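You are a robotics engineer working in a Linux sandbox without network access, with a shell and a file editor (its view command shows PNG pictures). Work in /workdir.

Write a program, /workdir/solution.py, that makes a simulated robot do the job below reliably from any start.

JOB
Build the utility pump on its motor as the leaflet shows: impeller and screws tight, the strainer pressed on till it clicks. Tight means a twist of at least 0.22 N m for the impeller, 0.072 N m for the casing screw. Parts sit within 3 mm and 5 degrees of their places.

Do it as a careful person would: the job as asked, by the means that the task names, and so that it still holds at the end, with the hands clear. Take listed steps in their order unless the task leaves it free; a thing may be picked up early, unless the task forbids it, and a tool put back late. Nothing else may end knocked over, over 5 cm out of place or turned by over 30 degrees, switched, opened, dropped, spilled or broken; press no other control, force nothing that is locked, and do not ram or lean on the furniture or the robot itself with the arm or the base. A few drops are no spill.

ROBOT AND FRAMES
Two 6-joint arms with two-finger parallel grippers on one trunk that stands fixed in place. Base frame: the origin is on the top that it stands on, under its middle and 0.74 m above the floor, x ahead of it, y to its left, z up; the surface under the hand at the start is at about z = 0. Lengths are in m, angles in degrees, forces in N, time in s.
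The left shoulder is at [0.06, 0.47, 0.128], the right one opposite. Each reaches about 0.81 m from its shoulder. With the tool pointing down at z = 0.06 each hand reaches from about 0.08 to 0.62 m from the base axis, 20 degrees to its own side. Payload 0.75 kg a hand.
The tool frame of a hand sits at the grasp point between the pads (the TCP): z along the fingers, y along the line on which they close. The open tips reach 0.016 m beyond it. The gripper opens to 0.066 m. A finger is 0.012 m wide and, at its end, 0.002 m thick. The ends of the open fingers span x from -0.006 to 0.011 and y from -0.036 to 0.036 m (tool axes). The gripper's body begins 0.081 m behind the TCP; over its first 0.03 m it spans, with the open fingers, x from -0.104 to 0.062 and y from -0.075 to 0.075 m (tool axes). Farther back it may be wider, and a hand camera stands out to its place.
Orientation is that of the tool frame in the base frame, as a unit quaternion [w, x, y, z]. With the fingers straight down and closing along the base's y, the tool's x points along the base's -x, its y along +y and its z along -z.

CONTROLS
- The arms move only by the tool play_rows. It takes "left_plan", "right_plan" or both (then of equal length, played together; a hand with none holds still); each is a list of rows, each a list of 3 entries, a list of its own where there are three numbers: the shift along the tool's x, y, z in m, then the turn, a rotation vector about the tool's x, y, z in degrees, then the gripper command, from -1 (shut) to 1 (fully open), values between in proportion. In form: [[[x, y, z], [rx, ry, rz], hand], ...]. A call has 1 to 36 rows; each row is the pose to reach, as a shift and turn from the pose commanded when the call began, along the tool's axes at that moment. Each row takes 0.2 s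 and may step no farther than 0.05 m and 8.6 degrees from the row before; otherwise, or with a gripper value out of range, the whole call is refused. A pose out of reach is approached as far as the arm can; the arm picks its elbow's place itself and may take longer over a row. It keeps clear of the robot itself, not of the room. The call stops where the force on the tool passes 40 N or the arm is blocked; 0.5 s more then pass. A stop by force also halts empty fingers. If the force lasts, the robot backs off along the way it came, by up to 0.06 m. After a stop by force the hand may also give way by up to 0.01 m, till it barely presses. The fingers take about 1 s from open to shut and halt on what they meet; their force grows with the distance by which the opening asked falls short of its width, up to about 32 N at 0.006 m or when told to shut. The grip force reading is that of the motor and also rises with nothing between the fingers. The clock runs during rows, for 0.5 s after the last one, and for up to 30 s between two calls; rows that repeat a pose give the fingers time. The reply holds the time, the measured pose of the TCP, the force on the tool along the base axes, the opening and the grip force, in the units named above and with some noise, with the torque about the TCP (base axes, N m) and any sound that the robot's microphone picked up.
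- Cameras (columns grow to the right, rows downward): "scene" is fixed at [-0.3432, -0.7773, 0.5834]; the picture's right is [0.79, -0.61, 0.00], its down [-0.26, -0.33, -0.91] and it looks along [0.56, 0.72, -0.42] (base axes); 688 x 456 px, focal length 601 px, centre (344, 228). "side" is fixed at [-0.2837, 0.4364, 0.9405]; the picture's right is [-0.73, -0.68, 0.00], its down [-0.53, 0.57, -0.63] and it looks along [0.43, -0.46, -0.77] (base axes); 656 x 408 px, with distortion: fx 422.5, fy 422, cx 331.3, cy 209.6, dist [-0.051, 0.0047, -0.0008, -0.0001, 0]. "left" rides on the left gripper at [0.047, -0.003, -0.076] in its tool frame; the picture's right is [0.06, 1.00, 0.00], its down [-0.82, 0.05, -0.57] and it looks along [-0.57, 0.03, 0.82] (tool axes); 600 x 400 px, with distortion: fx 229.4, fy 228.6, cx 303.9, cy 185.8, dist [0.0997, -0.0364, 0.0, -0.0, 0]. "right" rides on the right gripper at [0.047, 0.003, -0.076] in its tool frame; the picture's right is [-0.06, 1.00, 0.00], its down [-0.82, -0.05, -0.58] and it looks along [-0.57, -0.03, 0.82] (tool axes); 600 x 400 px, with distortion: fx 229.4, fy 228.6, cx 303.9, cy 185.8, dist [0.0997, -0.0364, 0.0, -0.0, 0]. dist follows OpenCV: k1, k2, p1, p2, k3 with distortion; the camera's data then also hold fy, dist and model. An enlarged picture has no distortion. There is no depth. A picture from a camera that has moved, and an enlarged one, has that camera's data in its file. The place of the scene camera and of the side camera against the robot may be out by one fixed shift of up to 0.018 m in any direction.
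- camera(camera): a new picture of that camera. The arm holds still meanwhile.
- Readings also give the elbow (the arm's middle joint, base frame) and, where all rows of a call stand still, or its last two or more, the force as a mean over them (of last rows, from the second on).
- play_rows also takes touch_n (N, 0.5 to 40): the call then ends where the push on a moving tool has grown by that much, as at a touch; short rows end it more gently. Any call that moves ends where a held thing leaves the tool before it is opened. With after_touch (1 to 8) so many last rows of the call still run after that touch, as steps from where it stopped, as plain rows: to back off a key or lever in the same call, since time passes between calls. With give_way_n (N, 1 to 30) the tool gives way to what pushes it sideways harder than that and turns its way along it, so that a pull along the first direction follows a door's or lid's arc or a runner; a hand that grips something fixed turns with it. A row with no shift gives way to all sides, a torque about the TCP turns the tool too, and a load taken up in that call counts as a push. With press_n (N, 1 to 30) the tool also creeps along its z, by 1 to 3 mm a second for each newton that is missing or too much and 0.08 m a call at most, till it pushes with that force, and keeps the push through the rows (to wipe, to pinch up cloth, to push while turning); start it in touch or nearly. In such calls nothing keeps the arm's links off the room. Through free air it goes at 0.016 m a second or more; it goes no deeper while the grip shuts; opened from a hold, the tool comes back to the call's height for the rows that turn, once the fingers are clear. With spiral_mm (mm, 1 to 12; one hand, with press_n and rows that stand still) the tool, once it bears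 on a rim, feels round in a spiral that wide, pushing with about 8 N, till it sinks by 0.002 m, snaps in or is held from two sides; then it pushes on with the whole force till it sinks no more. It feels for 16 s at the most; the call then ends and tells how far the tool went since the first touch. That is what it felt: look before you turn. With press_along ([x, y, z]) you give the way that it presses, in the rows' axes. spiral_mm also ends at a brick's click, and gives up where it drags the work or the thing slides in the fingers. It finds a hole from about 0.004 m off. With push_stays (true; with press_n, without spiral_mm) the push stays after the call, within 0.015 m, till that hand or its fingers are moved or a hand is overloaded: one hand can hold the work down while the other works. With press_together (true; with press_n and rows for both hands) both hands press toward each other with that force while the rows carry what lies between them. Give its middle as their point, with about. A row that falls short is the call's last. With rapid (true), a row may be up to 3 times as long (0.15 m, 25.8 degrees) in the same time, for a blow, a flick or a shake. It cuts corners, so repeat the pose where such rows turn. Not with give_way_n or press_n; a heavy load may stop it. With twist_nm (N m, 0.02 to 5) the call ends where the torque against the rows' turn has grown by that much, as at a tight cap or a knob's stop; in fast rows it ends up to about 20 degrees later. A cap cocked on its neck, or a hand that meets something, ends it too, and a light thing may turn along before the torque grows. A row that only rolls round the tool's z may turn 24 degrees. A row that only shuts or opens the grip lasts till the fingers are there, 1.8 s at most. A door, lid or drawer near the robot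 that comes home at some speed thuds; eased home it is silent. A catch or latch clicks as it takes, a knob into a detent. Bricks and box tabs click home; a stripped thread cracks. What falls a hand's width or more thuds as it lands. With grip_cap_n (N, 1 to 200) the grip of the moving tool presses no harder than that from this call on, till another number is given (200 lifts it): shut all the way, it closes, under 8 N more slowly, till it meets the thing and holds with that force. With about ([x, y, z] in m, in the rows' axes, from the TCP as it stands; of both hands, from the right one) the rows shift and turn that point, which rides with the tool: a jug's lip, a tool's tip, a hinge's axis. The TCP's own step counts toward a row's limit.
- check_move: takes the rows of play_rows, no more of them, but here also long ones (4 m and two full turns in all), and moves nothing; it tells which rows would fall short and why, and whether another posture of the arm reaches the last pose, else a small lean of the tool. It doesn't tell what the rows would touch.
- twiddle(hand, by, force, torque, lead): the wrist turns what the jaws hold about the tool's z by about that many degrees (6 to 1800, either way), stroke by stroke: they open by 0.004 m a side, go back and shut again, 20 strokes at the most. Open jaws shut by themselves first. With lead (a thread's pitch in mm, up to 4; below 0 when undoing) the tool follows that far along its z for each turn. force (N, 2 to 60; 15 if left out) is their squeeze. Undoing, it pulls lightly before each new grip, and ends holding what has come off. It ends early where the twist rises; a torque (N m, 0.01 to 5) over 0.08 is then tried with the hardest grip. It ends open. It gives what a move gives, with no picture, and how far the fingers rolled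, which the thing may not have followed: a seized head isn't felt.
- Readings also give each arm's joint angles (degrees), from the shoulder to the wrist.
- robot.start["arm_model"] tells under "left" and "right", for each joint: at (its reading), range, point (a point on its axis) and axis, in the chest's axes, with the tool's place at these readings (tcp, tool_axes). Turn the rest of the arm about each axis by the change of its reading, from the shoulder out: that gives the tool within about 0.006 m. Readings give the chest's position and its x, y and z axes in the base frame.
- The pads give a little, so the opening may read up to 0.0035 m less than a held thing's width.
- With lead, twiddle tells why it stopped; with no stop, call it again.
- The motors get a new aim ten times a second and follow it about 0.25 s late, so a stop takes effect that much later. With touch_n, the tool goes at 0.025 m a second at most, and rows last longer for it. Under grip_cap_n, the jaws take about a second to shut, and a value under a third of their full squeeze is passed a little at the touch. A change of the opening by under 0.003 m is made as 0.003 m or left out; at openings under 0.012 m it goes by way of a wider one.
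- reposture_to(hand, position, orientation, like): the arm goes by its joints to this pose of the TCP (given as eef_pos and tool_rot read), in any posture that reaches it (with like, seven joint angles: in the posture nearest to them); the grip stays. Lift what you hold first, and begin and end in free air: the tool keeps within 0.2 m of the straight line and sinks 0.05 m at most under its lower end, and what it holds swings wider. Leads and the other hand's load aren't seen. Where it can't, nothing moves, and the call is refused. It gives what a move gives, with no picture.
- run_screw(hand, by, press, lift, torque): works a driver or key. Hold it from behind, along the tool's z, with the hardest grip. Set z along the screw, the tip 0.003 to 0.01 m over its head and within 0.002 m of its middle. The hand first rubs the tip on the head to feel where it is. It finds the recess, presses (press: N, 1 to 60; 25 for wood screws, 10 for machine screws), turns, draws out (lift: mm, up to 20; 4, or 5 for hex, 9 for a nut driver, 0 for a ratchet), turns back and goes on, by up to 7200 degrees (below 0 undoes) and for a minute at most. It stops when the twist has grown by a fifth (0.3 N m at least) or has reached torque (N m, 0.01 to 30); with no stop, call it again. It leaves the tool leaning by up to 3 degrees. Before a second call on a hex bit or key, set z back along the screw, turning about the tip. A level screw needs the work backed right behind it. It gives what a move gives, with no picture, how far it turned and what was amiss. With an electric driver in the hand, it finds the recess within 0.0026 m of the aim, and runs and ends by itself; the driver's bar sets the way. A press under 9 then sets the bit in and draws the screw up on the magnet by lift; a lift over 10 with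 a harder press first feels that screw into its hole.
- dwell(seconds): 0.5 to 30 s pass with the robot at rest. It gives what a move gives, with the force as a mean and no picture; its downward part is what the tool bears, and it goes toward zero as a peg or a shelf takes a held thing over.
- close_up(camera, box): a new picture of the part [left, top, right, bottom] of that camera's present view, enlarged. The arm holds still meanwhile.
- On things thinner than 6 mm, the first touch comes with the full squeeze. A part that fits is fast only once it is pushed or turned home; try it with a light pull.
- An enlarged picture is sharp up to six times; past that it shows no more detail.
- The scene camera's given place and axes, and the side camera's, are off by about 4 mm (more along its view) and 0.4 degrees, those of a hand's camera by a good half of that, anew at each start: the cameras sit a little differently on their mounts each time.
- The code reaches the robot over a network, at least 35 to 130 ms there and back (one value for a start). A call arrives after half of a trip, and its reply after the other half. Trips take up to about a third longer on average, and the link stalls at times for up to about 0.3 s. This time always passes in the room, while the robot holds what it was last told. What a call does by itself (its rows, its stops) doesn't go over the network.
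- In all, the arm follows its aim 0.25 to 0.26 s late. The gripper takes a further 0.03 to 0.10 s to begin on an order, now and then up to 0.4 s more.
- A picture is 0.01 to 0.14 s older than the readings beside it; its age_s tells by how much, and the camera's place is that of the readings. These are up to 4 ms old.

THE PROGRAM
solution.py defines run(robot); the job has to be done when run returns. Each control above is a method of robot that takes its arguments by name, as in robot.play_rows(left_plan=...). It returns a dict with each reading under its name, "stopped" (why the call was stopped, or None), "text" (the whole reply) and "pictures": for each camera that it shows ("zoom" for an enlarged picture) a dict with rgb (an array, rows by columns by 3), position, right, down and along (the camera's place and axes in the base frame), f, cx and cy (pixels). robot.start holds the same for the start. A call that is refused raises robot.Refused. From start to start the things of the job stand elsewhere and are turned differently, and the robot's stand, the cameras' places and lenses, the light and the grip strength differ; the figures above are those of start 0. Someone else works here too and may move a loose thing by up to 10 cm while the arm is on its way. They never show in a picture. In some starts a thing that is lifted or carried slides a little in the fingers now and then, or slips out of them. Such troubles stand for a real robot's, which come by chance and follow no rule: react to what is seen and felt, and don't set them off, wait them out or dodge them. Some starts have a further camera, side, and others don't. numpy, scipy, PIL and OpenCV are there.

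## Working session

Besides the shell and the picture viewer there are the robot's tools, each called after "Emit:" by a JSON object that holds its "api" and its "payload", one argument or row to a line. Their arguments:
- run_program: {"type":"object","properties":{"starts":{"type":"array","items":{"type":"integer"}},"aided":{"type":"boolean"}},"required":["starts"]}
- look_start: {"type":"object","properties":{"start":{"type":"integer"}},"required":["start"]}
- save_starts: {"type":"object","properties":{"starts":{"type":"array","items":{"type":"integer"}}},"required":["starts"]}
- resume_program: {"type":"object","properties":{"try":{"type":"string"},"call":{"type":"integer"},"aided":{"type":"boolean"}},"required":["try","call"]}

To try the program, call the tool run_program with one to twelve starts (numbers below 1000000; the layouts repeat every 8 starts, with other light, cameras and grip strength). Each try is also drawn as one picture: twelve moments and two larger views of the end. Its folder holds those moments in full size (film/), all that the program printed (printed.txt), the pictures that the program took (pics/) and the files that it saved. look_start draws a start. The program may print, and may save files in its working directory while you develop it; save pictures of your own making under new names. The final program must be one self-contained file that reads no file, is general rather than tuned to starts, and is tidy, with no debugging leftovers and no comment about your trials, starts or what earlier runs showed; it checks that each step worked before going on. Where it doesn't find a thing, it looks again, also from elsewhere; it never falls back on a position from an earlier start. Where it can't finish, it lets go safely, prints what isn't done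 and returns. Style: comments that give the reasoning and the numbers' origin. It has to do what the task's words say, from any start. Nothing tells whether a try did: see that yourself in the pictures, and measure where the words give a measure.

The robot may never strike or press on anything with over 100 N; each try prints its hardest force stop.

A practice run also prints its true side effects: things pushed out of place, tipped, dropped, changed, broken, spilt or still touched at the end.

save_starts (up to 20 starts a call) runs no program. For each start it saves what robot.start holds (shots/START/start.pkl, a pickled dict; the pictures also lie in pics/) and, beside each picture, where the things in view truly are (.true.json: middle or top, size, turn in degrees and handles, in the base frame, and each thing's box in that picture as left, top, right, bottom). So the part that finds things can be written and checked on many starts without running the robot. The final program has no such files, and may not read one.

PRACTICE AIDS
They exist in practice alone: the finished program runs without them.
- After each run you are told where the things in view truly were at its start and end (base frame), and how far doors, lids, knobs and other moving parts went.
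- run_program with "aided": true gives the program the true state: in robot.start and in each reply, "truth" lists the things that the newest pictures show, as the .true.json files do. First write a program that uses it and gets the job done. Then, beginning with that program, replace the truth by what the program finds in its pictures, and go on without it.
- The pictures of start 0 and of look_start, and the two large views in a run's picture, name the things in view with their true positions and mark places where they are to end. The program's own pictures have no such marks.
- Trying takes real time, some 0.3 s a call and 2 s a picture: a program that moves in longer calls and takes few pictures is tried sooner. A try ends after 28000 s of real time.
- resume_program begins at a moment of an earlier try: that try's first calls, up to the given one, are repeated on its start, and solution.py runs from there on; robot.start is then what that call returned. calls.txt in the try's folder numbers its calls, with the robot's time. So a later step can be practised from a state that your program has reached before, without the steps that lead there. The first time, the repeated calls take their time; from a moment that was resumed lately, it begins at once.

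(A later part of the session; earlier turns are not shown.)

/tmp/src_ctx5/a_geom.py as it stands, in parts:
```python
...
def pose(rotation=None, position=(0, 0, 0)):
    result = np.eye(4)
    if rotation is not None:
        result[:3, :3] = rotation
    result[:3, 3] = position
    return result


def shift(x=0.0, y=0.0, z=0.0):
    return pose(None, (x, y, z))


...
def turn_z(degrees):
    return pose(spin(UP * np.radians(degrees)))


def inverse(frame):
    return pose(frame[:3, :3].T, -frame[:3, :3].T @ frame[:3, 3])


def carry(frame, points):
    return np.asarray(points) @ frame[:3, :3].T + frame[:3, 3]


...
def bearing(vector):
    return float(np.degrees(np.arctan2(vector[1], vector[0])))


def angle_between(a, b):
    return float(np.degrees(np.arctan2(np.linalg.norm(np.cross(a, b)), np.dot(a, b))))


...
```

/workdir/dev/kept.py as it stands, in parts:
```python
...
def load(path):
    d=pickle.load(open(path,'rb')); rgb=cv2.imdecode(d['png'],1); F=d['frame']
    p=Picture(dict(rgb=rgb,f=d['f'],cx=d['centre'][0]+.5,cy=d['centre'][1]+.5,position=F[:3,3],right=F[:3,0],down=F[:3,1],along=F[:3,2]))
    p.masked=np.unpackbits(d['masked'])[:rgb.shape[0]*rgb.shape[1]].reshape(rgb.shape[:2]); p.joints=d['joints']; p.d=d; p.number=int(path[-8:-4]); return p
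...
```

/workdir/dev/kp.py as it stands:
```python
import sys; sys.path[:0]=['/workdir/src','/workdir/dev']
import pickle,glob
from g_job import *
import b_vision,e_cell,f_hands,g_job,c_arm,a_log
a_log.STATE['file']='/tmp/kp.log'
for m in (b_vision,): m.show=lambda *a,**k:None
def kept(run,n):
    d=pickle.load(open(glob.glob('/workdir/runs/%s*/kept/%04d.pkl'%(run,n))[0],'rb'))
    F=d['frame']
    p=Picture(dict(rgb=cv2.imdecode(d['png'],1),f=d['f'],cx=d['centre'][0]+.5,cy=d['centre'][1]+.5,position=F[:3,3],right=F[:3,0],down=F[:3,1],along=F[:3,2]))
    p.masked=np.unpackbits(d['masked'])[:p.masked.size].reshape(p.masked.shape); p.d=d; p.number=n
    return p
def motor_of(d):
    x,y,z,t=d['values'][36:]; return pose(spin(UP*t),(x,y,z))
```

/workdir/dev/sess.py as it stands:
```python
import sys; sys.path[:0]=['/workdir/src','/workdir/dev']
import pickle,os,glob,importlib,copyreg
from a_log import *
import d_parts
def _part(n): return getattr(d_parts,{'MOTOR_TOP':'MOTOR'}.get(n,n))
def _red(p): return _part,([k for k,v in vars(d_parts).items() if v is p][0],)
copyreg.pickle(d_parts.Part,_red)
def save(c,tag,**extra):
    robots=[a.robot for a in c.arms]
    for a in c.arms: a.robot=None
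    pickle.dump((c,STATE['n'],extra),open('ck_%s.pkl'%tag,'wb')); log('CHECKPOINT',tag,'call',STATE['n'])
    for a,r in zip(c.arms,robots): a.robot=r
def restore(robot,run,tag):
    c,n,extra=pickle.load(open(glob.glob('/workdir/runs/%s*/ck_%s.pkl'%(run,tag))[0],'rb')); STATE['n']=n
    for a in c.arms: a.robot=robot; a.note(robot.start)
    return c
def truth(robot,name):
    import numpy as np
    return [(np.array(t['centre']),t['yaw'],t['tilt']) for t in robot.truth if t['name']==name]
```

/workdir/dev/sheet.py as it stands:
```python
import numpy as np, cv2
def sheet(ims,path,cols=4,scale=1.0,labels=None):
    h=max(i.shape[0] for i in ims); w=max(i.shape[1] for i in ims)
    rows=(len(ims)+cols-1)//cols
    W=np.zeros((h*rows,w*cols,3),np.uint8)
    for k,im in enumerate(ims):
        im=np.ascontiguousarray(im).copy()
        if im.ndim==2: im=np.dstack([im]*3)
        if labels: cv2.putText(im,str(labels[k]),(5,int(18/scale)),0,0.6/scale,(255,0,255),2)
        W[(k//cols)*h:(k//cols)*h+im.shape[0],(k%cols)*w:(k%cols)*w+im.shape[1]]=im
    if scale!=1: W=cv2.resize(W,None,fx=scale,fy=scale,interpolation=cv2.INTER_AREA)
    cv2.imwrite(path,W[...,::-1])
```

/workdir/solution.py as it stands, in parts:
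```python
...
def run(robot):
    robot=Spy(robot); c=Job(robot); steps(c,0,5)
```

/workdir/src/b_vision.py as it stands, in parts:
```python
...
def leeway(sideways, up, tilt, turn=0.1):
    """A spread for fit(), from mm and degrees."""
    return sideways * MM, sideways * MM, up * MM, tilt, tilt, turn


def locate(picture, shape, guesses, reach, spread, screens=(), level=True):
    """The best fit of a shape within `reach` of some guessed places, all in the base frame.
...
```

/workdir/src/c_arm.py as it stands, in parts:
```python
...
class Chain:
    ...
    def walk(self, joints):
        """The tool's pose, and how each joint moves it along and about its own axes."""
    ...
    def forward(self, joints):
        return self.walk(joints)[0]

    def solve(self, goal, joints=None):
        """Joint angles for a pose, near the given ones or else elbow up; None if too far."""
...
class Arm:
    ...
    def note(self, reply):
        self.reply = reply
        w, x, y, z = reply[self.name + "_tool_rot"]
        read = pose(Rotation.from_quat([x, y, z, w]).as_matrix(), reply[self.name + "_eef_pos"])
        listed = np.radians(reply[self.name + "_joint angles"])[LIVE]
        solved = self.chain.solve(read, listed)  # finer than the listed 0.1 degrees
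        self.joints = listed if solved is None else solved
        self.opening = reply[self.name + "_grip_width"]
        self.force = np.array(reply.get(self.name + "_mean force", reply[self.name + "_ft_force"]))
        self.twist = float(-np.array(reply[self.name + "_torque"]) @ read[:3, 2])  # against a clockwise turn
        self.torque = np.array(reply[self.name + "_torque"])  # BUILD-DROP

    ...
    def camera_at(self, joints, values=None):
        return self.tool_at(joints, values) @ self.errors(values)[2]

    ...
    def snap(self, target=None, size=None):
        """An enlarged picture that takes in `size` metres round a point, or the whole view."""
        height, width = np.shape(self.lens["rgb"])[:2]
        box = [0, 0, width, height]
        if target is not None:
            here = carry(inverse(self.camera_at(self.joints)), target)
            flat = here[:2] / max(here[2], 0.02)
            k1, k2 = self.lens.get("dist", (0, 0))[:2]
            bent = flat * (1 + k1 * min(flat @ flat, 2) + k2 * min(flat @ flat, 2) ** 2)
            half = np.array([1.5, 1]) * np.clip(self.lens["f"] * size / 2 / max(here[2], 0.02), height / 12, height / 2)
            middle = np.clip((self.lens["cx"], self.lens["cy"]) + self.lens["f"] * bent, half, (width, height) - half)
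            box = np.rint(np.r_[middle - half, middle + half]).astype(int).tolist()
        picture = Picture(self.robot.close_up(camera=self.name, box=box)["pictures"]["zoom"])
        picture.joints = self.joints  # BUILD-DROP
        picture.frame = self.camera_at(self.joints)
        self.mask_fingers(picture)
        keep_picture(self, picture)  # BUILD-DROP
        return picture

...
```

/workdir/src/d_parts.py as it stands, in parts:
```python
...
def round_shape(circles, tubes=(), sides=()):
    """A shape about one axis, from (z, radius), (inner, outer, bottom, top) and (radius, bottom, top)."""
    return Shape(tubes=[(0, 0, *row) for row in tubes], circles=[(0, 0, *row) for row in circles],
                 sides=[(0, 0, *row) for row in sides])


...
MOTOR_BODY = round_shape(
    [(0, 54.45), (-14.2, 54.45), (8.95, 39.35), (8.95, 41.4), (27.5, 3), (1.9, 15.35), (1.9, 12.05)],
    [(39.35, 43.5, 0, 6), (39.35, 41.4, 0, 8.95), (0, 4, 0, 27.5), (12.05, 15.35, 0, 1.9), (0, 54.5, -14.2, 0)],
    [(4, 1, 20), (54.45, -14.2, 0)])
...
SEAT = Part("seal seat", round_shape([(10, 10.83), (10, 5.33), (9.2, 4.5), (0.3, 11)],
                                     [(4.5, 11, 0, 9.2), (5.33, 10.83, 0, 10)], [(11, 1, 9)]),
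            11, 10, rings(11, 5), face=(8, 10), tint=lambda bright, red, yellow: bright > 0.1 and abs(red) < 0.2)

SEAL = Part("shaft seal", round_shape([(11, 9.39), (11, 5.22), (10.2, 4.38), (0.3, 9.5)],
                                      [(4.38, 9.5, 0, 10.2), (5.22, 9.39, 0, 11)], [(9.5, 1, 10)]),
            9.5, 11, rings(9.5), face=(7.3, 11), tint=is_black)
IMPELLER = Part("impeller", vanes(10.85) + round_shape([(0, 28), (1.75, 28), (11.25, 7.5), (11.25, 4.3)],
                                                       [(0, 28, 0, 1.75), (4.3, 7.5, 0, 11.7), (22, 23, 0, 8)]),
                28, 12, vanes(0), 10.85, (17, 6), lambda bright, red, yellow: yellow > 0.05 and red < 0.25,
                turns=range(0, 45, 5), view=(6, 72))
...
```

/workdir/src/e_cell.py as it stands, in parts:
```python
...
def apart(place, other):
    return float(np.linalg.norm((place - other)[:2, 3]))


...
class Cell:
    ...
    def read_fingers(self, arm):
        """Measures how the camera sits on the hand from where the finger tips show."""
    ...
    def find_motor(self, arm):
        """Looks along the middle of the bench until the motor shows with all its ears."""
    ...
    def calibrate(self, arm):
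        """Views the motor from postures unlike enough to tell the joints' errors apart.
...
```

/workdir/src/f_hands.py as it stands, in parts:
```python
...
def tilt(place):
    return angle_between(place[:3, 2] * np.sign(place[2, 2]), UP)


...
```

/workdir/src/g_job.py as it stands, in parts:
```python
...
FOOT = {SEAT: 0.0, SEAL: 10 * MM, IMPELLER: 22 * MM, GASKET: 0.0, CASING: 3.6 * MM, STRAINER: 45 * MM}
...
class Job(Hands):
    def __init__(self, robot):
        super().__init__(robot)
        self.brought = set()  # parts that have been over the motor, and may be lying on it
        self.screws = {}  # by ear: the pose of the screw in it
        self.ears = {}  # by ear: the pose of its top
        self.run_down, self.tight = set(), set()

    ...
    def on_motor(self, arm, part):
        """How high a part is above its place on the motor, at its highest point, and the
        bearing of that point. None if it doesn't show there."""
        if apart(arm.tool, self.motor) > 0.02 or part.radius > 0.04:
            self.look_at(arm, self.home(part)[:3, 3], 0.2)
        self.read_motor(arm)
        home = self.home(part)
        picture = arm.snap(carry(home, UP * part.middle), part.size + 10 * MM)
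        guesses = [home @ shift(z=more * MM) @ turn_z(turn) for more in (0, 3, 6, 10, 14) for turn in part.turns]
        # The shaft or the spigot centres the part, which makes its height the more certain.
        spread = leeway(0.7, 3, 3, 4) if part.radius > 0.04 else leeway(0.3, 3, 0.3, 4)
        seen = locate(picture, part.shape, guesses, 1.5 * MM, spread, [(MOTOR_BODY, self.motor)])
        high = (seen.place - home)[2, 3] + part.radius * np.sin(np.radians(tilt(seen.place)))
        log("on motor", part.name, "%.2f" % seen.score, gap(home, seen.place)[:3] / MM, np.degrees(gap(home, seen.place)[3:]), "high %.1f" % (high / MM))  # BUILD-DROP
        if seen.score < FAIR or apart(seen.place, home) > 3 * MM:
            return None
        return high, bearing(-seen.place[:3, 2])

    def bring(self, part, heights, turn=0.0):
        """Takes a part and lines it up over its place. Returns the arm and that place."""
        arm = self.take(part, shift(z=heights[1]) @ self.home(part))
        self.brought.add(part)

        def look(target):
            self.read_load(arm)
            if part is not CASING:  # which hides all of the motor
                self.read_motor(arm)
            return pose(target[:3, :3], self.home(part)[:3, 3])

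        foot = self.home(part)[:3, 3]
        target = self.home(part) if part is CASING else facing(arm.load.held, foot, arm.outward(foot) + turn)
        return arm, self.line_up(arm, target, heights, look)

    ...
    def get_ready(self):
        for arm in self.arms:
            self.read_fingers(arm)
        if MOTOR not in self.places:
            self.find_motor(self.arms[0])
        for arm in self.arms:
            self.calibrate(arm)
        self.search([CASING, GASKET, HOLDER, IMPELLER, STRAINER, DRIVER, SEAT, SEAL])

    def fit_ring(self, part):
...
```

View /workdir/v/a.png

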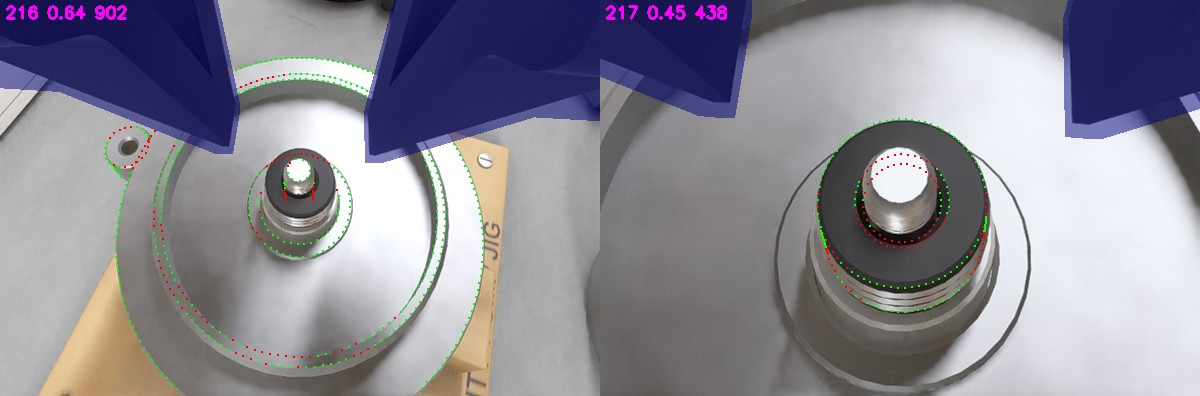

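```bash
cd /workdir; cat > /tmp/t2.py <<'E'
import sys,re; sys.path[:0]=['/workdir/dev']
from kp import *
from sheet import sheet
cases=[]; ims=[]
for s in (24,25,26,27,28,30,31):
    run='046_start%d'%s
    for l in open('/workdir/runs/%s/log.txt'%run):
        if 'on motor shaft' in l:
            n=int(re.match(r'\[(\d+)',l).group(1)); p=kept(run,n); M=motor_of(p.d); cases.append((p,M))
for zb in (5,6,6.5,7,7.5,8,8.5,9):
  for rt in (9.39,):
    sh=round_shape([(11, rt), (11, 5.22), (zb, 9.5)],[(4.38, 9.5, 0, 10.2), (5.22, rt, 0, 11)], [(9.5, zb, 10.5)])
    r=[locate(p,sh,[M@shift(z=.01)],1.5*MM,leeway(.5,2,.3,4),[(MOTOR_BODY,M)]) for p,M in cases]
    print(zb,rt,'%.3f'%np.mean([x.score for x in r]),np.array([gap(M@shift(z=.01),x.place)[2]/MM for x,(p,M) in zip(r,cases)]))
for s,pat in ((27,'approach shaft'),(31,'approach shaft')):
    run='046_start%d'%s
    n=[int(re.match(r'\[(\d+)',l).group(1)) for l in open('/workdir/runs/%s/log.txt'%run) if pat in l][0]
    ns=[k for k in sorted(int(f[-8:-4]) for f in glob.glob('/workdir/runs/%s/kept/*.pkl'%run)) if k>n][:3]
    ims+=[kept(run,k).rgb for k in ns[1:]]
sheet(ims,'/workdir/v/a.png',2,1)
E
python3 /tmp/t2.py
```

```text
5 9.39 0.546 [ 0.3  -0.19 -0.95  4.04 -1.71 -1.58 -2.45 -1.32]
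6 9.39 0.549 [-1.39 -0.6   0.39  3.63 -1.96 -1.89 -2.34 -0.59]
6.5 9.39 0.543 [ 0.41 -1.04 -0.21  0.36 -3.28 -1.17 -1.76 -1.06]
7 9.39 0.529 [ 0.79  0.93 -1.66 -3.3  -1.88 -2.1  -1.   -2.32]
7.5 9.39 0.585 [ 0.35 -1.84 -0.91 -1.94 -3.7  -2.21 -2.62 -1.76]
8 9.39 0.626 [-1.11 -1.19 -0.28 -1.5  -3.07 -1.28 -1.96 -1.13]
8.5 9.39 0.643 [-0.74 -0.57  0.22 -0.94 -2.28 -0.89 -1.49 -0.53]
9 9.39 0.582 [-0.17 -0.04  0.71 -0.4  -2.18 -0.28 -0.9   0.01]
```

View /workdir/v/a.png

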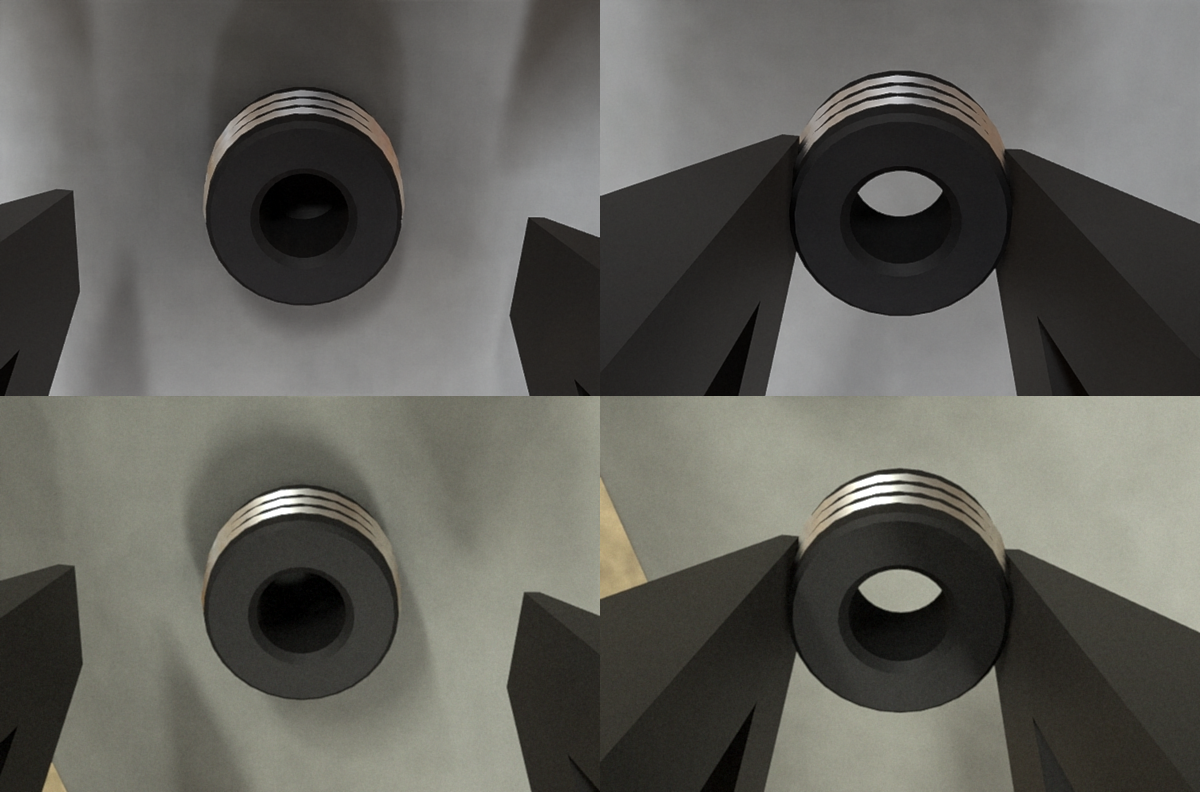

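```bash
cd /workdir; python3 - <<'E'
def sub(f,a,b,n=1):
    s=open(f).read(); assert a in s,(f,a); open(f,'w').write(s.replace(a,b,n))
sub('src/d_parts.py',"(10.2, 4.38), (0.3, 9.5)],","(10.2, 4.38), (8.5, 9.5), (0.3, 9.5)],")
g='src/g_job.py'
s=open(g).read()
i=s.index("        # The shaft or the spigot centres the part"); j=s.index("    def bring(")
s=s[:i]+'''        on_shaft = part in (SEAT, SEAL, IMPELLER)
        seen = locate(picture, part.shape, guesses, 1.5 * MM, leeway(0.7, 3, 0.3 if on_shaft else 3, 4), [(MOTOR_BODY, self.motor)])
        high = (seen.place - home)[2, 3] + part.radius * np.sin(np.radians(tilt(seen.place)))
        if on_shaft:  # where the line of sight to it meets the shaft tells more than its size does
            eye, top = picture.frame[:3, 3], carry(seen.place, UP * part.height)
            high += (top - eye)[2] * ((home[:2, 3] - top[:2]) @ (top - eye)[:2]) / np.sum((top - eye)[:2] ** 2)
        log("on motor", part.name, "%.2f" % seen.score, gap(home, seen.place)[:3] / MM, np.degrees(gap(home, seen.place)[3:]), "high %.1f" % (high / MM))  # BUILD-DROP
        if seen.score < FAIR or apart(seen.place, home) > 3 * MM:
            return None
        return high, bearing(-seen.place[:3, 2])

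'''+s[j:]
open(g,'w').write(s)
E
cat > /tmp/t3.py <<'E'
import sys,re; sys.path[:0]=['/workdir/dev']
from kp import *
for s in range(24,32):
    run='046_start%d'%s; k=0
    for l in open('/workdir/runs/%s/log.txt'%run):
        if 'on motor' in l and k<3:
            k+=1
            n=int(re.match(r'\[(\d+)',l).group(1)); picture=p=kept(run,n); M=motor_of(p.d)
            part=SEAT if 'seat' in l else SEAL if 'seal' in l else IMPELLER
            home=M@shift(z=FOOT[part])
            guesses=[home@shift(z=m*MM)@turn_z(t) for m in (0,3,6,10,14) for t in part.turns]
            seen=locate(p,part.shape,guesses,1.5*MM,leeway(.7,3,.3,4),[(MOTOR_BODY,M)])
            high=(seen.place-home)[2,3]
            eye, top = picture.frame[:3, 3], carry(seen.place, UP * part.height)
            high += (top - eye)[2] * ((home[:2, 3] - top[:2]) @ (top - eye)[:2]) / np.sum((top - eye)[:2] ** 2)
            print(s,n,part.name,'%.2f'%seen.score,gap(home,seen.place)[:3]/MM,'%.1f'%(high/MM),'view %.0f'%angle_between(eye-top,UP))
E
python3 /tmp/t3.py
```

```text
24 180 seal seat 0.47 [-0.36  0.6   1.07] -0.8 view 21
24 217 shaft seal 0.59 [-0.35 -0.11 -0.8 ] -0.6 view 21
25 142 seal seat 0.47 [-0.69  0.65  0.79] -1.2 view 22
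25 173 shaft seal 0.56 [-0.13 -0.13 -0.84] -0.8 view 23
25 198 impeller 0.63 [0.1  0.02 2.66] 2.5 view 24
26 361 seal seat 0.51 [-0.12  1.17  1.22] -1.7 view 22
26 391 shaft seal 0.53 [-0.24  0.19  0.32] -0.3 view 23
26 405 shaft seal 0.57 [-0.17  0.25 -0.93] -1.5 view 19
27 184 seal seat 0.54 [-0.34  0.87  1.03] -1.2 view 23
27 217 shaft seal 0.57 [-0.41  0.89 -2.77] -5.2 view 20
27 255 impeller 0.07 [ 0.73  0.06 -0.71] -0.1 view 20
28 175 seal seat 0.44 [-0.46  1.27  1.62] -1.5 view 24
28 205 shaft seal 0.53 [-0.19 -0.29 -1.04] -0.6 view 24
28 233 impeller 0.59 [ 0.04 -0.05  3.73] 3.5 view 23
29 122 seal seat 0.49 [-0.07  0.19  0.03] -0.4 view 28
30 163 seal seat 0.44 [-0.35  0.85  1.29] -1.2 view 20
30 207 shaft seal 0.55 [-0.01 -0.26 -1.68] -1.2 view 22
30 235 impeller 0.61 [ 0.04 -0.05  3.65] 3.4 view 22
31 141 seal seat 0.48 [-0.23  0.94  1.11] -1.3 view 22
31 179 shaft seal 0.54 [-0.03 -0.05 -0.71] -0.8 view 23
31 203 impeller 0.60 [ 0.07 -0.11  3.46] 3.1 view 22
```

```bash
cd /workdir; for s in 24 25 26 27 28 30 31; do grep -h TRUTH runs/046_start$s/log.txt | cut -d' ' -f3- | tr '\n' ' '; echo; done; python3 - <<'E'
import sys; sys.path[:0]=['/workdir/dev']
from kp import *
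from sheet import sheet
sheet([kept('046_start27',217).rgb,kept('046_start31',179).rgb],'/workdir/v/a.png',2,1)
E
```

```text
   TRUTH seal seat [176.  30. 105.] -108.0 0 [0.1, 0.11]    TRUTH shaft seal [176.  30. 116.] -42.0 0 [0.11, 0.121]    TRUTH impeller [110. 167.   6.] -81.0 0 [0.0, 0.012] 
   TRUTH seal seat [176.  30. 105.] -30.0 0 [0.1, 0.11]    TRUTH shaft seal [176.  30. 116.] -177.0 2 [0.11, 0.122]    TRUTH impeller [176.  30. 131.] 98.0 0 [0.125, 0.136] 
   TRUTH seal seat [126.  80. 105.] -78.0 0 [0.1, 0.11]    TRUTH shaft seal [126.  80. 116.] -82.0 0 [0.11, 0.121]    TRUTH impeller [126.  80. 131.] 144.0 0 [0.125, 0.137] 
   TRUTH seal seat [176.  30. 105.] -35.0 0 [0.1, 0.11]    TRUTH shaft seal [176.  30. 116.] -54.0 0 [0.11, 0.121]    TRUTH impeller [ 24. 126.  38.] -102.0 0 [0.032, 0.043] 
   TRUTH seal seat [176.  30. 105.] -29.0 0 [0.1, 0.11]    TRUTH shaft seal [176.  30. 116.] -124.0 2 [0.11, 0.122]    TRUTH impeller [176.  30. 131.] 99.0 0 [0.125, 0.137] 
   TRUTH seal seat [176.  30. 105.] -111.0 0 [0.1, 0.11]    TRUTH shaft seal [176.  30. 116.] -45.0 2 [0.11, 0.122]    TRUTH impeller [176.  30. 131.] -167.0 0 [0.125, 0.137] 
   TRUTH seal seat [176.  30. 105.] -86.0 0 [0.1, 0.11]    TRUTH shaft seal [176.  30. 116.] -61.0 2 [0.11, 0.122]    TRUTH impeller [176.  30. 131.] 128.0 0 [0.125, 0.137] 
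```

View /workdir/v/a.png

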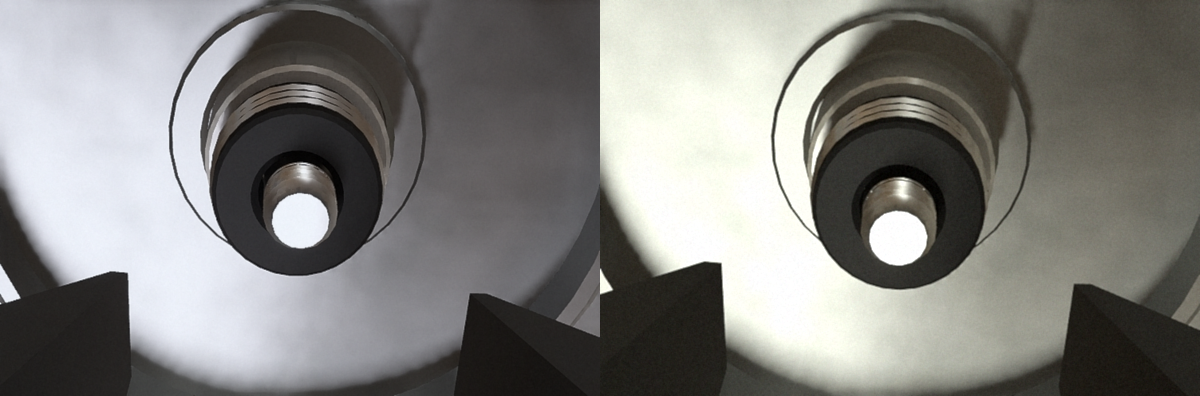

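```bash
cd /workdir; ls runs/046_start27/pics | sed -n '1,3p;60,63p'; ls runs/046_start27/pics | wc -l; sed -n 214,219p runs/046_start27/calls.txt | cut -c1-200; cat > /tmp/t4.py <<'E'
import sys,re,json; sys.path[:0]=['/workdir/dev']
from kp import *
from sess import *
import os
for s in (27,31,26):
    run='046_start%d'%s
    c,_,_=pickle.load(open('/workdir/runs/%s/ck_s0.pkl'%run,'rb'))
    js=sorted(glob.glob('/workdir/runs/%s/pics/*zoom*.json'%run)); js=[j for j in js if 'true' not in j]
    ks=sorted(glob.glob('/workdir/runs/%s/kept/*.pkl'%run)); print(len(js),len(ks))
    out=[]
    for j,k in zip(js,ks):
        d=pickle.load(open(k,'rb')); J=json.load(open(j)); arm=c.arms[d['hand']!='left']
        F=pose(Rotation.from_matrix(np.column_stack([J['right'],J['down'],J['along']])).as_matrix(),J['position'])
        g=gap(arm.chain.forward(d['joints'])@arm.given_mount,F); e=(g[:3]+np.cross(g[3:],[0,0,.12]))/MM
        out.append(np.linalg.norm(e))
        if out[-1]>0.45: print(s,k[-8:-4],e,J.get('age_s'))
    print('median',np.median(out))
E
python3 /tmp/t4.py
```

```text
000_left.json
000_left.png
000_right.json
078_zoom.png
079_zoom.json
079_zoom.png
080_zoom.json
212
214 216.0 s play_rows
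215 217.7 s play_rows
216 217.8 s close_up
217 218.2 s close_up
218 218.7 s check_move
219 218.8 s check_move
102 102
27 0009 [ 0.88 -0.25 -0.47] 0.027
27 0012 [ 0.86  0.62 -0.01] 0.02
27 0015 [ 1.05  0.07 -0.1 ] 0.023
27 0018 [ 0.83 -0.9  -0.54] 0.033
27 0021 [ 1.4  -0.7  -0.14] 0.028
27 0024 [ 0.93 -0.22 -0.39] 0.036
27 0027 [ 0.71 -0.17  0.3 ] 0.022
27 0033 [ 1.23 -0.32 -0.03] 0.04
27 0038 [ 0.57 -0.63 -0.16] 0.02
27 0041 [1.39 0.41 0.25] 0.039
27 0044 [ 0.14 -0.47 -0.1 ] 0.034
27 0047 [ 0.62 -0.28 -0.22] 0.043
27 0050 [ 0.36 -0.37 -0.06] 0.042
27 0053 [ 0.75 -0.02 -0.02] 0.04
27 0056 [ 0.38 -0.35 -0.09] 0.039
27 0061 [ 0.88 -0.18 -0.16] 0.042
27 0062 [ 0.88 -0.17 -0.16] 0.041
27 0063 [ 0.87  0.02 -0.18] 0.048
27 0064 [ 0.88  0.09 -0.27] 0.019
27 0065 [ 0.87  0.11 -0.27] 0.035
27 0066 [ 0.86  0.2  -0.21] 0.024
27 0067 [ 0.76  0.27 -0.3 ] 0.035
27 0068 [ 0.76  0.27 -0.3 ] 0.021
27 0069 [ 0.76  0.28 -0.3 ] 0.017
27 0070 [ 0.75  0.37 -0.24] 0.02
27 0071 [ 0.75  0.37 -0.24] 0.043
27 0072 [ 0.75  0.38 -0.24] 0.019
27 0075 [ 0.97 -0.24 -0.29] 0.02
27 0076 [ 0.97 -0.25 -0.29] 0.046
27 0077 [ 0.96 -0.26 -0.29] 0.042
27 0078 [ 0.98 -0.36 -0.34] 0.034
27 0079 [ 0.96 -0.43 -0.26] 0.026
27 0080 [ 0.96 -0.44 -0.26] 0.019
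27 0081 [ 0.97 -0.53 -0.32] 0.048
27 0082 [ 0.96 -0.53 -0.32] 0.037
27 0085 [ 1.08 -0.61  0.07] 0.048
27 0086 [ 1.08 -0.61  0.07] 0.038
27 0087 [ 1.07 -0.62  0.07] 0.043
27 0088 [ 1.05 -0.69  0.16] 0.025
27 0089 [ 1.04 -0.7   0.16] 0.018
27 0090 [ 0.92 -0.78  0.23] 0.046
27 0093 [ 1.07 -0.22 -0.25] 0.027
27 0094 [ 1.08 -0.22 -0.25] 0.05
27 0095 [ 1.1  -0.17 -0.34] 0.023
27 0106 [ 0.37 -0.59  0.06] 0.02
27 0107 [ 0.37 -0.69  0.01] 0.049
27 0108 [ 0.37 -0.7   0.01] 0.032
27 0109 [ 0.37 -0.77  0.09] 0.048
27 0112 [ 0.79 -0.54  0.17] 0.024
27 0113 [ 0.81 -0.55  0.17] 0.043
27 0116 [ 0.82 -0.53 -0.01] 0.033
27 0121 [ 0.93 -0.25 -0.19] 0.02
27 0124 [ 1.05 -0.46 -0.01] 0.041
27 0127 [ 0.94 -0.28 -0.26] 0.04
27 0130 [ 1.02 -0.31 -0.16] 0.018
27 0133 [ 1.22 -0.06 -0.2 ] 0.032
27 0138 [ 0.73 -0.36  0.11] 0.042
27 0141 [ 0.39 -0.46 -0.08] 0.016
27 0147 [ 1.06 -0.38 -0.33] 0.042
27 0151 [ 1.21 -0.36 -0.17] 0.028
27 0156 [ 0.91 -0.83 -0.57] 0.037
27 0166 [ 0.9  -0.17  0.04] 0.024
27 0167 [ 0.92 -0.23  0.12] 0.03
27 0183 [ 0.84 -0.21 -0.41] 0.047
27 0184 [ 0.88 -0.17 -0.62] 0.022
27 0187 [ 0.96 -0.71 -0.18] 0.042
27 0190 [ 0.58 -0.83  0.03] 0.027
27 0195 [ 0.82 -0.25 -0.69] 0.022
27 0198 [ 1.25 -0.06  0.19] 0.018
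27 0199 [ 1.25 -0.05  0.19] 0.044
27 0203 [ 1.11 -0.4  -0.05] 0.047
27 0204 [ 1.16 -0.56 -0.02] 0.049
27 0216 [ 0.69  0.04 -0.22] 0.033
27 0217 [ 0.91  2.08 -1.18] 0.045
27 0230 [ 1.08 -0.65 -0.53] 0.027
27 0233 [ 1.21 -1.13 -0.65] 0.022
27 0238 [ 1.07 -0.8  -0.62] 0.039
27 0254 [ 0.87 -0.19  0.14] 0.033
27 0255 [ 0.84 -0.1   0.2 ] 0.018
27 0270 [ 0.98 -1.01 -0.49] 0.039
27 0273 [ 1.12 -0.56 -0.38] 0.048
27 0279 [ 1.21 -0.93 -0.76] 0.027
27 0296 [ 0.79 -0.16  0.  ] 0.048
27 0297 [ 0.79 -0.14  0.  ] 0.04
27 0312 [ 0.92 -0.9  -0.41] 0.024
27 0314 [ 1.13 -0.88 -0.38] 0.041
27 0319 [ 0.8  -0.76 -1.14] 0.032
27 0335 [ 1.03 -0.15 -0.06] 0.043
27 0336 [ 1.03 -0.13 -0.06] 0.048
27 0351 [ 0.81 -1.05 -0.66] 0.043
27 0356 [ 1.11 -0.88 -0.27] 0.05
27 0361 [ 1.19 -0.96 -0.8 ] 0.042
median 1.0353311651731056
91 91
31 0002 [0.42 0.21 0.84] 0.1
31 0009 [ 0.38 -0.59 -0.34] 0.092
31 0012 [ 0.36 -0.66 -0.36] 0.101
31 0015 [ 0.23 -0.88 -0.39] 0.087
31 0018 [-0.35 -1.38 -1.01] 0.08
31 0021 [ 0.03 -1.   -1.08] 0.081
31 0024 [ 0.63 -0.83 -0.65] 0.1
31 0027 [ 0.49 -0.38 -0.37] 0.095
31 0033 [ 0.65 -0.98 -0.51] 0.085
31 0038 [ 0.09 -0.56 -0.17] 0.112
31 0044 [ 0.34 -0.23 -0.2 ] 0.112
31 0047 [ 0.51 -0.26 -0.51] 0.11
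31 0050 [ 0.62 -0.63 -0.54] 0.109
31 0053 [ 0.57 -0.36 -0.33] 0.103
31 0056 [ 0.48 -0.38 -0.32] 0.102
31 0061 [ 0.44 -0.58 -0.86] 0.078
31 0062 [ 0.45 -0.58 -0.86] 0.081
31 0063 [ 0.46 -0.24 -0.9 ] 0.107
31 0064 [ 0.46 -0.2  -0.9 ] 0.099
31 0065 [ 0.46 -0.12 -0.98] 0.084
31 0066 [ 0.46 -0.04 -0.93] 0.087
31 0067 [ 0.46 -0.02 -0.93] 0.109
31 0068 [ 0.46 -0.02 -0.93] 0.092
31 0069 [ 0.47  0.04 -1.01] 0.105
31 0070 [ 0.37  0.06 -1.01] 0.094
31 0073 [ 0.05 -0.82 -0.65] 0.087
31 0074 [ 0.04 -0.84 -0.65] 0.083
31 0075 [ 0.02 -1.   -0.63] 0.092
31 0076 [ 0.01 -1.01 -0.63] 0.104
31 0077 [ 0.01 -1.02 -0.63] 0.09
31 0078 [ 0.   -1.18 -0.61] 0.079
31 0079 [-0.   -1.18 -0.61] 0.098
31 0082 [ 0.11 -0.91 -0.99] 0.082
31 0083 [ 0.11 -0.98 -0.91] 0.098
31 0084 [ 0.09 -1.07 -0.97] 0.087
31 0085 [ 0.08 -1.07 -0.97] 0.083
31 0088 [ 0.26 -1.32 -0.76] 0.086
31 0089 [ 0.35 -1.23 -0.92] 0.079
31 0090 [ 0.36 -1.23 -0.92] 0.085
31 0095 [ 0.42 -0.18 -0.15] 0.095
31 0096 [ 0.42 -0.17 -0.15] 0.094
31 0097 [ 0.43 -0.16 -0.15] 0.11
31 0100 [ 0.35 -0.54  0.14] 0.086
31 0101 [ 0.35 -0.54  0.14] 0.089
31 0102 [ 0.35 -0.56  0.14] 0.104
31 0105 [ 0.57 -0.53 -0.28] 0.088
31 0106 [ 0.58 -0.54 -0.28] 0.114
31 0111 [ 0.62 -0.83 -0.7 ] 0.093
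31 0114 [ 0.04 -1.03 -0.71] 0.08
31 0119 [ 0.29 -1.21 -0.83] 0.094
31 0122 [ 0.59 -0.76 -0.55] 0.087
31 0123 [ 0.59 -0.75 -0.55] 0.083
31 0127 [ 0.28 -0.76 -0.3 ] 0.108
31 0128 [ 0.29 -0.78 -0.3 ] 0.104
31 0140 [ 0.14 -0.82 -0.8 ] 0.095
31 0141 [ 0.14 -0.74 -0.88] 0.11
31 0144 [ 0.22 -1.16 -0.75] 0.08
31 0148 [ 0.   -1.33 -0.84] 0.098
31 0154 [-0.06 -1.12 -0.94] 0.08
31 0157 [ 0.32 -0.72 -0.23] 0.105
31 0158 [ 0.32 -0.71 -0.23] 0.098
31 0162 [ 0.17 -0.72 -0.23] 0.11
31 0163 [ 0.17 -0.72 -0.23] 0.096
31 0165 [ 0.17 -0.93 -0.4 ] 0.103
31 0166 [ 0.11 -1.12 -0.4 ] 0.099
31 0178 [ 0.3  -0.84 -0.69] 0.086
31 0179 [ 0.3  -0.76 -0.76] 0.102
31 0182 [ 0.53 -0.64 -0.25] 0.081
31 0184 [ 0.28 -0.59 -0.49] 0.108
31 0189 [ 0.41 -0.33 -0.46] 0.086
31 0192 [-1.    0.1   0.41] 0.098
31 0193 [-1.04  0.03  0.37] 0.1
31 0196 [-1.09  0.07  0.27] 0.105
31 0197 [-1.08  0.07  0.27] 0.087
31 0202 [-1.46 -0.83 -0.66] 0.11
31 0203 [-1.44 -0.73 -0.83] 0.085
31 0210 [-1.69 -0.97 -0.89] 0.104
31 0211 [-1.59 -0.98 -0.99] 0.089
31 0212 [-1.52 -0.88 -1.03] 0.081
31 0213 [-1.51 -0.84 -1.11] 0.09
31 0220 [-1.52 -0.87 -0.97] 0.099
31 0221 [-1.17 -1.08 -1.21] 0.088
31 0222 [-1.06 -1.1  -1.32] 0.096
31 0223 [-1.05 -1.11 -1.32] 0.085
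31 0229 [-0.84 -0.95 -1.41] 0.081
31 0230 [-0.83 -0.96 -1.41] 0.09
31 0231 [-0.74 -0.96 -1.52] 0.081
31 0232 [-0.73 -0.97 -1.52] 0.1
median 1.1095075280474485
168 168
26 0009 [-0.51 -1.22 -0.64] 0.05
26 0012 [-0.89 -1.46 -0.85] 0.043
26 0015 [-0.83 -1.46 -0.72] 0.048
26 0018 [-2.15 -1.24 -0.57] 0.032
26 0021 [-1.23 -1.25 -1.15] 0.03
26 0024 [-0.85 -0.74 -1.19] 0.045
26 0027 [-0.6  -0.72 -0.76] 0.026
26 0033 [-0.97 -1.28 -0.73] 0.035
26 0038 [-0.06 -0.4  -0.42] 0.05
26 0041 [-0.21 -0.44  0.12] 0.047
26 0044 [-0.19 -0.43 -0.4 ] 0.052
26 0047 [-0.08 -0.66 -0.62] 0.027
26 0050 [-0.04 -0.56 -0.57] 0.045
26 0053 [-0.15 -0.61 -0.67] 0.056
26 0056 [-0.2  -0.46 -0.2 ] 0.024
26 0059 [ 0.06 -0.57 -0.57] 0.029
26 0065 [-0.41 -0.52 -0.72] 0.031
26 0066 [-0.39  2.43 -0.67] 0.034
26 0067 [-0.42 -0.51 -0.86] 0.054
26 0072 [-0.9  -1.29 -0.71] 0.028
26 0075 [-2.1  -1.1  -0.78] 0.039
26 0078 [-1.76 -1.07 -0.97] 0.037
26 0081 [-0.84 -1.02 -0.94] 0.049
26 0084 [-0.36 -0.82 -0.61] 0.03
26 0087 [-0.39 -0.63 -0.36] 0.028
26 0090 [-0.68 -1.26 -1.  ] 0.053
26 0095 [-0.42 -0.3  -0.48] 0.024
26 0101 [-0.35 -0.23 -0.46] 0.027
26 0104 [ 0.15 -0.18 -0.67] 0.028
26 0107 [-0.07 -0.41 -0.77] 0.039
26 0110 [ 0.09 -0.93 -0.72] 0.051
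26 0113 [-0.11 -0.35 -0.82] 0.025
26 0116 [-0.31 -0.63 -0.43] 0.043
26 0119 [-0.26 -0.31 -0.39] 0.048
26 0122 [-0.13 -0.36 -0.29] 0.032
26 0123 [-0.64  2.33 -0.89] 0.025
26 0124 [-0.14 -0.4  -0.37] 0.025
26 0129 [-0.78 -1.35 -0.72] 0.04
26 0132 [-2.09 -1.41 -0.75] 0.031
26 0135 [-1.39 -0.99 -1.3 ] 0.045
26 0138 [-0.95 -1.24 -1.02] 0.03
26 0141 [-0.54 -0.98 -0.4 ] 0.038
26 0147 [-0.84 -1.53 -0.58] 0.027
26 0152 [-0.32 -0.34 -0.47] 0.039
26 0158 [-0.32 -0.47 -0.48] 0.035
26 0161 [-0.25 -0.64 -0.65] 0.049
26 0164 [-0.04 -0.68 -0.79] 0.037
26 0167 [ 0.39 -0.87 -0.7 ] 0.052
26 0170 [-0.3  -0.48 -0.52] 0.043
26 0173 [-0.03 -0.95 -0.52] 0.045
26 0176 [-0.39  0.01 -0.36] 0.032
26 0179 [-0.26 -0.74 -0.4 ] 0.03
26 0180 [-0.36  2.41 -0.89] 0.039
26 0181 [-0.31 -0.86 -0.55] 0.026
26 0186 [-1.05 -1.67 -0.68] 0.021
26 0189 [-2.43 -1.65 -0.7 ] 0.035
26 0192 [-1.6  -1.09 -1.22] 0.026
26 0195 [-0.63 -0.74 -1.08] 0.051
26 0198 [-0.31 -0.68 -0.32] 0.036
26 0201 [-0.17 -0.59  0.13] 0.024
26 0204 [-0.96 -1.58 -0.52] 0.022
26 0209 [-0.12 -0.47 -0.35] 0.033
26 0215 [-0.59 -0.39 -0.22] 0.056
26 0218 [-0.1  -0.32 -0.7 ] 0.03
26 0221 [-0.08 -0.44 -0.65] 0.035
26 0224 [ 0.22 -0.98 -0.6 ] 0.03
26 0227 [-0.06 -0.45 -0.6 ] 0.051
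26 0230 [ 0.03 -0.42 -0.58] 0.042
26 0236 [-0.27 -0.65 -0.74] 0.031
26 0241 [-0.96 -1.45 -0.67] 0.052
26 0242 [-0.96 -1.39 -0.75] 0.048
26 0243 [-0.97 -1.19 -0.77] 0.044
26 0244 [-0.97 -1.09 -0.71] 0.054
26 0245 [-0.97 -1.02 -0.79] 0.047
26 0246 [-0.98 -1.   -0.79] 0.027
26 0247 [-0.98 -0.99 -0.79] 0.036
26 0248 [-0.98 -0.9  -0.73] 0.046
26 0249 [-0.99 -0.83 -0.81] 0.039
26 0250 [-0.99 -0.83 -0.81] 0.026
26 0251 [-0.99 -0.82 -0.81] 0.036
26 0254 [-0.96 -1.37 -0.84] 0.051
26 0255 [-0.96 -1.38 -0.84] 0.041
26 0256 [-0.97 -1.49 -0.9 ] 0.037
26 0257 [-0.97 -1.57 -0.82] 0.027
26 0258 [-1.07 -1.67 -0.88] 0.04
26 0259 [-1.08 -1.67 -0.88] 0.046
26 0260 [-1.08 -1.74 -0.81] 0.039
26 0261 [-1.08 -1.84 -0.87] 0.022
26 0262 [-1.08 -1.84 -0.87] 0.049
26 0265 [-1.06 -1.58 -0.96] 0.034
26 0266 [-1.07 -1.74 -0.95] 0.034
26 0267 [-1.08 -1.75 -0.95] 0.027
26 0268 [-1.09 -1.76 -0.95] 0.03
26 0269 [-1.1  -1.83 -0.87] 0.039
26 0270 [-1.11 -1.84 -0.87] 0.032
26 0273 [-0.9  -1.44 -0.88] 0.041
26 0274 [-0.87 -1.36 -0.96] 0.027
26 0275 [-0.85 -1.3  -1.03] 0.054
26 0280 [-0.2  -0.55 -0.61] 0.035
26 0281 [-0.2  -0.56 -0.61] 0.048
26 0282 [-0.19 -0.49 -0.7 ] 0.042
26 0283 [-0.19 -0.4  -0.64] 0.038
26 0286 [ 0.04 -0.6  -0.67] 0.03
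26 0287 [ 0.04 -0.61 -0.67] 0.029
26 0288 [ 0.04 -0.7  -0.72] 0.046
26 0291 [ 0.01 -0.62 -0.36] 0.034
26 0292 [ 0.01 -0.63 -0.36] 0.048
26 0295 [-0.47 -1.12 -0.72] 0.056
26 0300 [-1.12 -1.75 -1.1 ] 0.054
26 0303 [-0.75 -1.65 -0.94] 0.029
26 0306 [-1.42 -1.29 -0.8 ] 0.037
26 0309 [-1.07 -1.77 -1.1 ] 0.032
26 0312 [-1.16 -1.31 -1.06] 0.052
26 0317 [-0.13 -0.45 -0.77] 0.027
26 0320 [ 0.03 -0.57 -0.39] 0.039
26 0321 [ 0.02 -0.5  -0.47] 0.052
26 0326 [-1.73 -1.7  -0.33] 0.029
26 0329 [-1.86 -1.55 -0.71] 0.029
26 0334 [-1.32 -1.18 -1.2 ] 0.023
26 0337 [-0.91 -1.46 -0.84] 0.04
26 0338 [-0.81 -1.44 -0.83] 0.033
26 0343 [-0.74 -1.46 -0.83] 0.035
26 0344 [-0.75 -1.48 -0.83] 0.051
26 0347 [-0.88 -1.37 -0.92] 0.038
26 0348 [-0.89 -1.38 -0.92] 0.032
26 0360 [-0.88 -1.31 -0.7 ] 0.047
26 0361 [-1.05 -0.99 -0.89] 0.05
26 0364 [-1.68 -1.7  -0.45] 0.047
26 0366 [-1.63 -1.84 -0.7 ] 0.032
26 0371 [-1.5  -1.6  -0.91] 0.052
26 0374 [-0.91 -1.46 -0.82] 0.049
26 0375 [-0.81 -1.44 -0.81] 0.023
26 0377 [-0.88 -1.66 -0.78] 0.034
26 0378 [-0.88 -1.66 -0.78] 0.051
26 0390 [-0.67 -1.01 -0.89] 0.023
26 0391 [-0.65 -1.06 -1.03] 0.036
26 0404 [-0.7  -1.27 -1.03] 0.051
26 0405 [-0.62 -1.15 -1.1 ] 0.041
26 0408 [-0.96 -1.29 -0.74] 0.048
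26 0410 [-1.15 -1.57 -0.79] 0.054
26 0415 [-0.38 -1.19 -0.88] 0.036
26 0418 [-1.13  0.33  0.28] 0.045
26 0419 [-1.05  0.29  0.26] 0.048
26 0422 [-0.98  0.28  0.31] 0.022
26 0423 [-0.98  0.24  0.39] 0.045
26 0428 [-2.67  0.17 -0.34] 0.054
26 0429 [-2.66  0.34 -0.58] 0.03
26 0436 [-2.49  0.08 -0.66] 0.051
26 0437 [-2.2   0.38 -1.14] 0.051
26 0438 [-2.09  0.36 -1.25] 0.047
26 0439 [-2.07  0.39 -1.33] 0.037
26 0446 [-2.52 -0.35 -0.08] 0.048
26 0447 [-2.58 -0.09 -0.16] 0.037
26 0448 [-2.48 -0.08 -0.27] 0.047
26 0449 [-2.47 -0.04 -0.35] 0.047
26 0455 [-2.35 -0.05 -0.46] 0.049
26 0456 [-2.41 -0.01 -0.46] 0.039
26 0457 [-2.4  -0.03 -0.46] 0.052
26 0458 [-2.3  -0.02 -0.57] 0.025
median 1.6265867056743906
```

```bash
cd /workdir; python3 - <<'E'
def sub(f,a,b,n=1):
    s=open(f).read(); assert a in s,(f,a); open(f,'w').write(s.replace(a,b,n))
c='src/c_arm.py'
sub(c,'''        self.reply = reply
''','''        self.reply, self.pictured = reply, None
''')
sub(c,'''        picture.joints = self.joints  # BUILD-DROP
        picture.frame = self.camera_at(self.joints)
''','''        given = picture.frame @ inverse(self.given_mount)
        if self.pictured is not None:  # a joint may have slipped on since the last picture
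            self.joints = self.joints + np.linalg.solve(self.chain.walk(self.joints)[1], gap(self.pictured, given))
        self.pictured, picture.frame = given, self.camera_at(self.joints)
        picture.joints = self.joints  # BUILD-DROP
''')
g='src/g_job.py'
sub(g,'''        for arm in self.arms:
            self.read_fingers(arm)
        if MOTOR not in self.places:
            self.find_motor(self.arms[0])
        for arm in self.arms:
            self.calibrate(arm)
''','''        for arm in self.arms:
            if arm not in self.calibrated:
                self.read_fingers(arm)
                if MOTOR not in self.places:
                    self.find_motor(arm)
                self.calibrate(arm)
                self.calibrated.add(arm)
''')
sub(g,'''        self.brought = set()''','''        self.calibrated = set()
        self.brought = set()''')
E
cat solution.py; sed -i 's/steps(c,0,5)/steps(c,0,13)/' solution.py
```

```text
import sys; sys.path[:0]=['/workdir/src','/workdir/dev']
from drive import *
def run(robot):
    robot=Spy(robot); c=Job(robot); steps(c,0,5)
```

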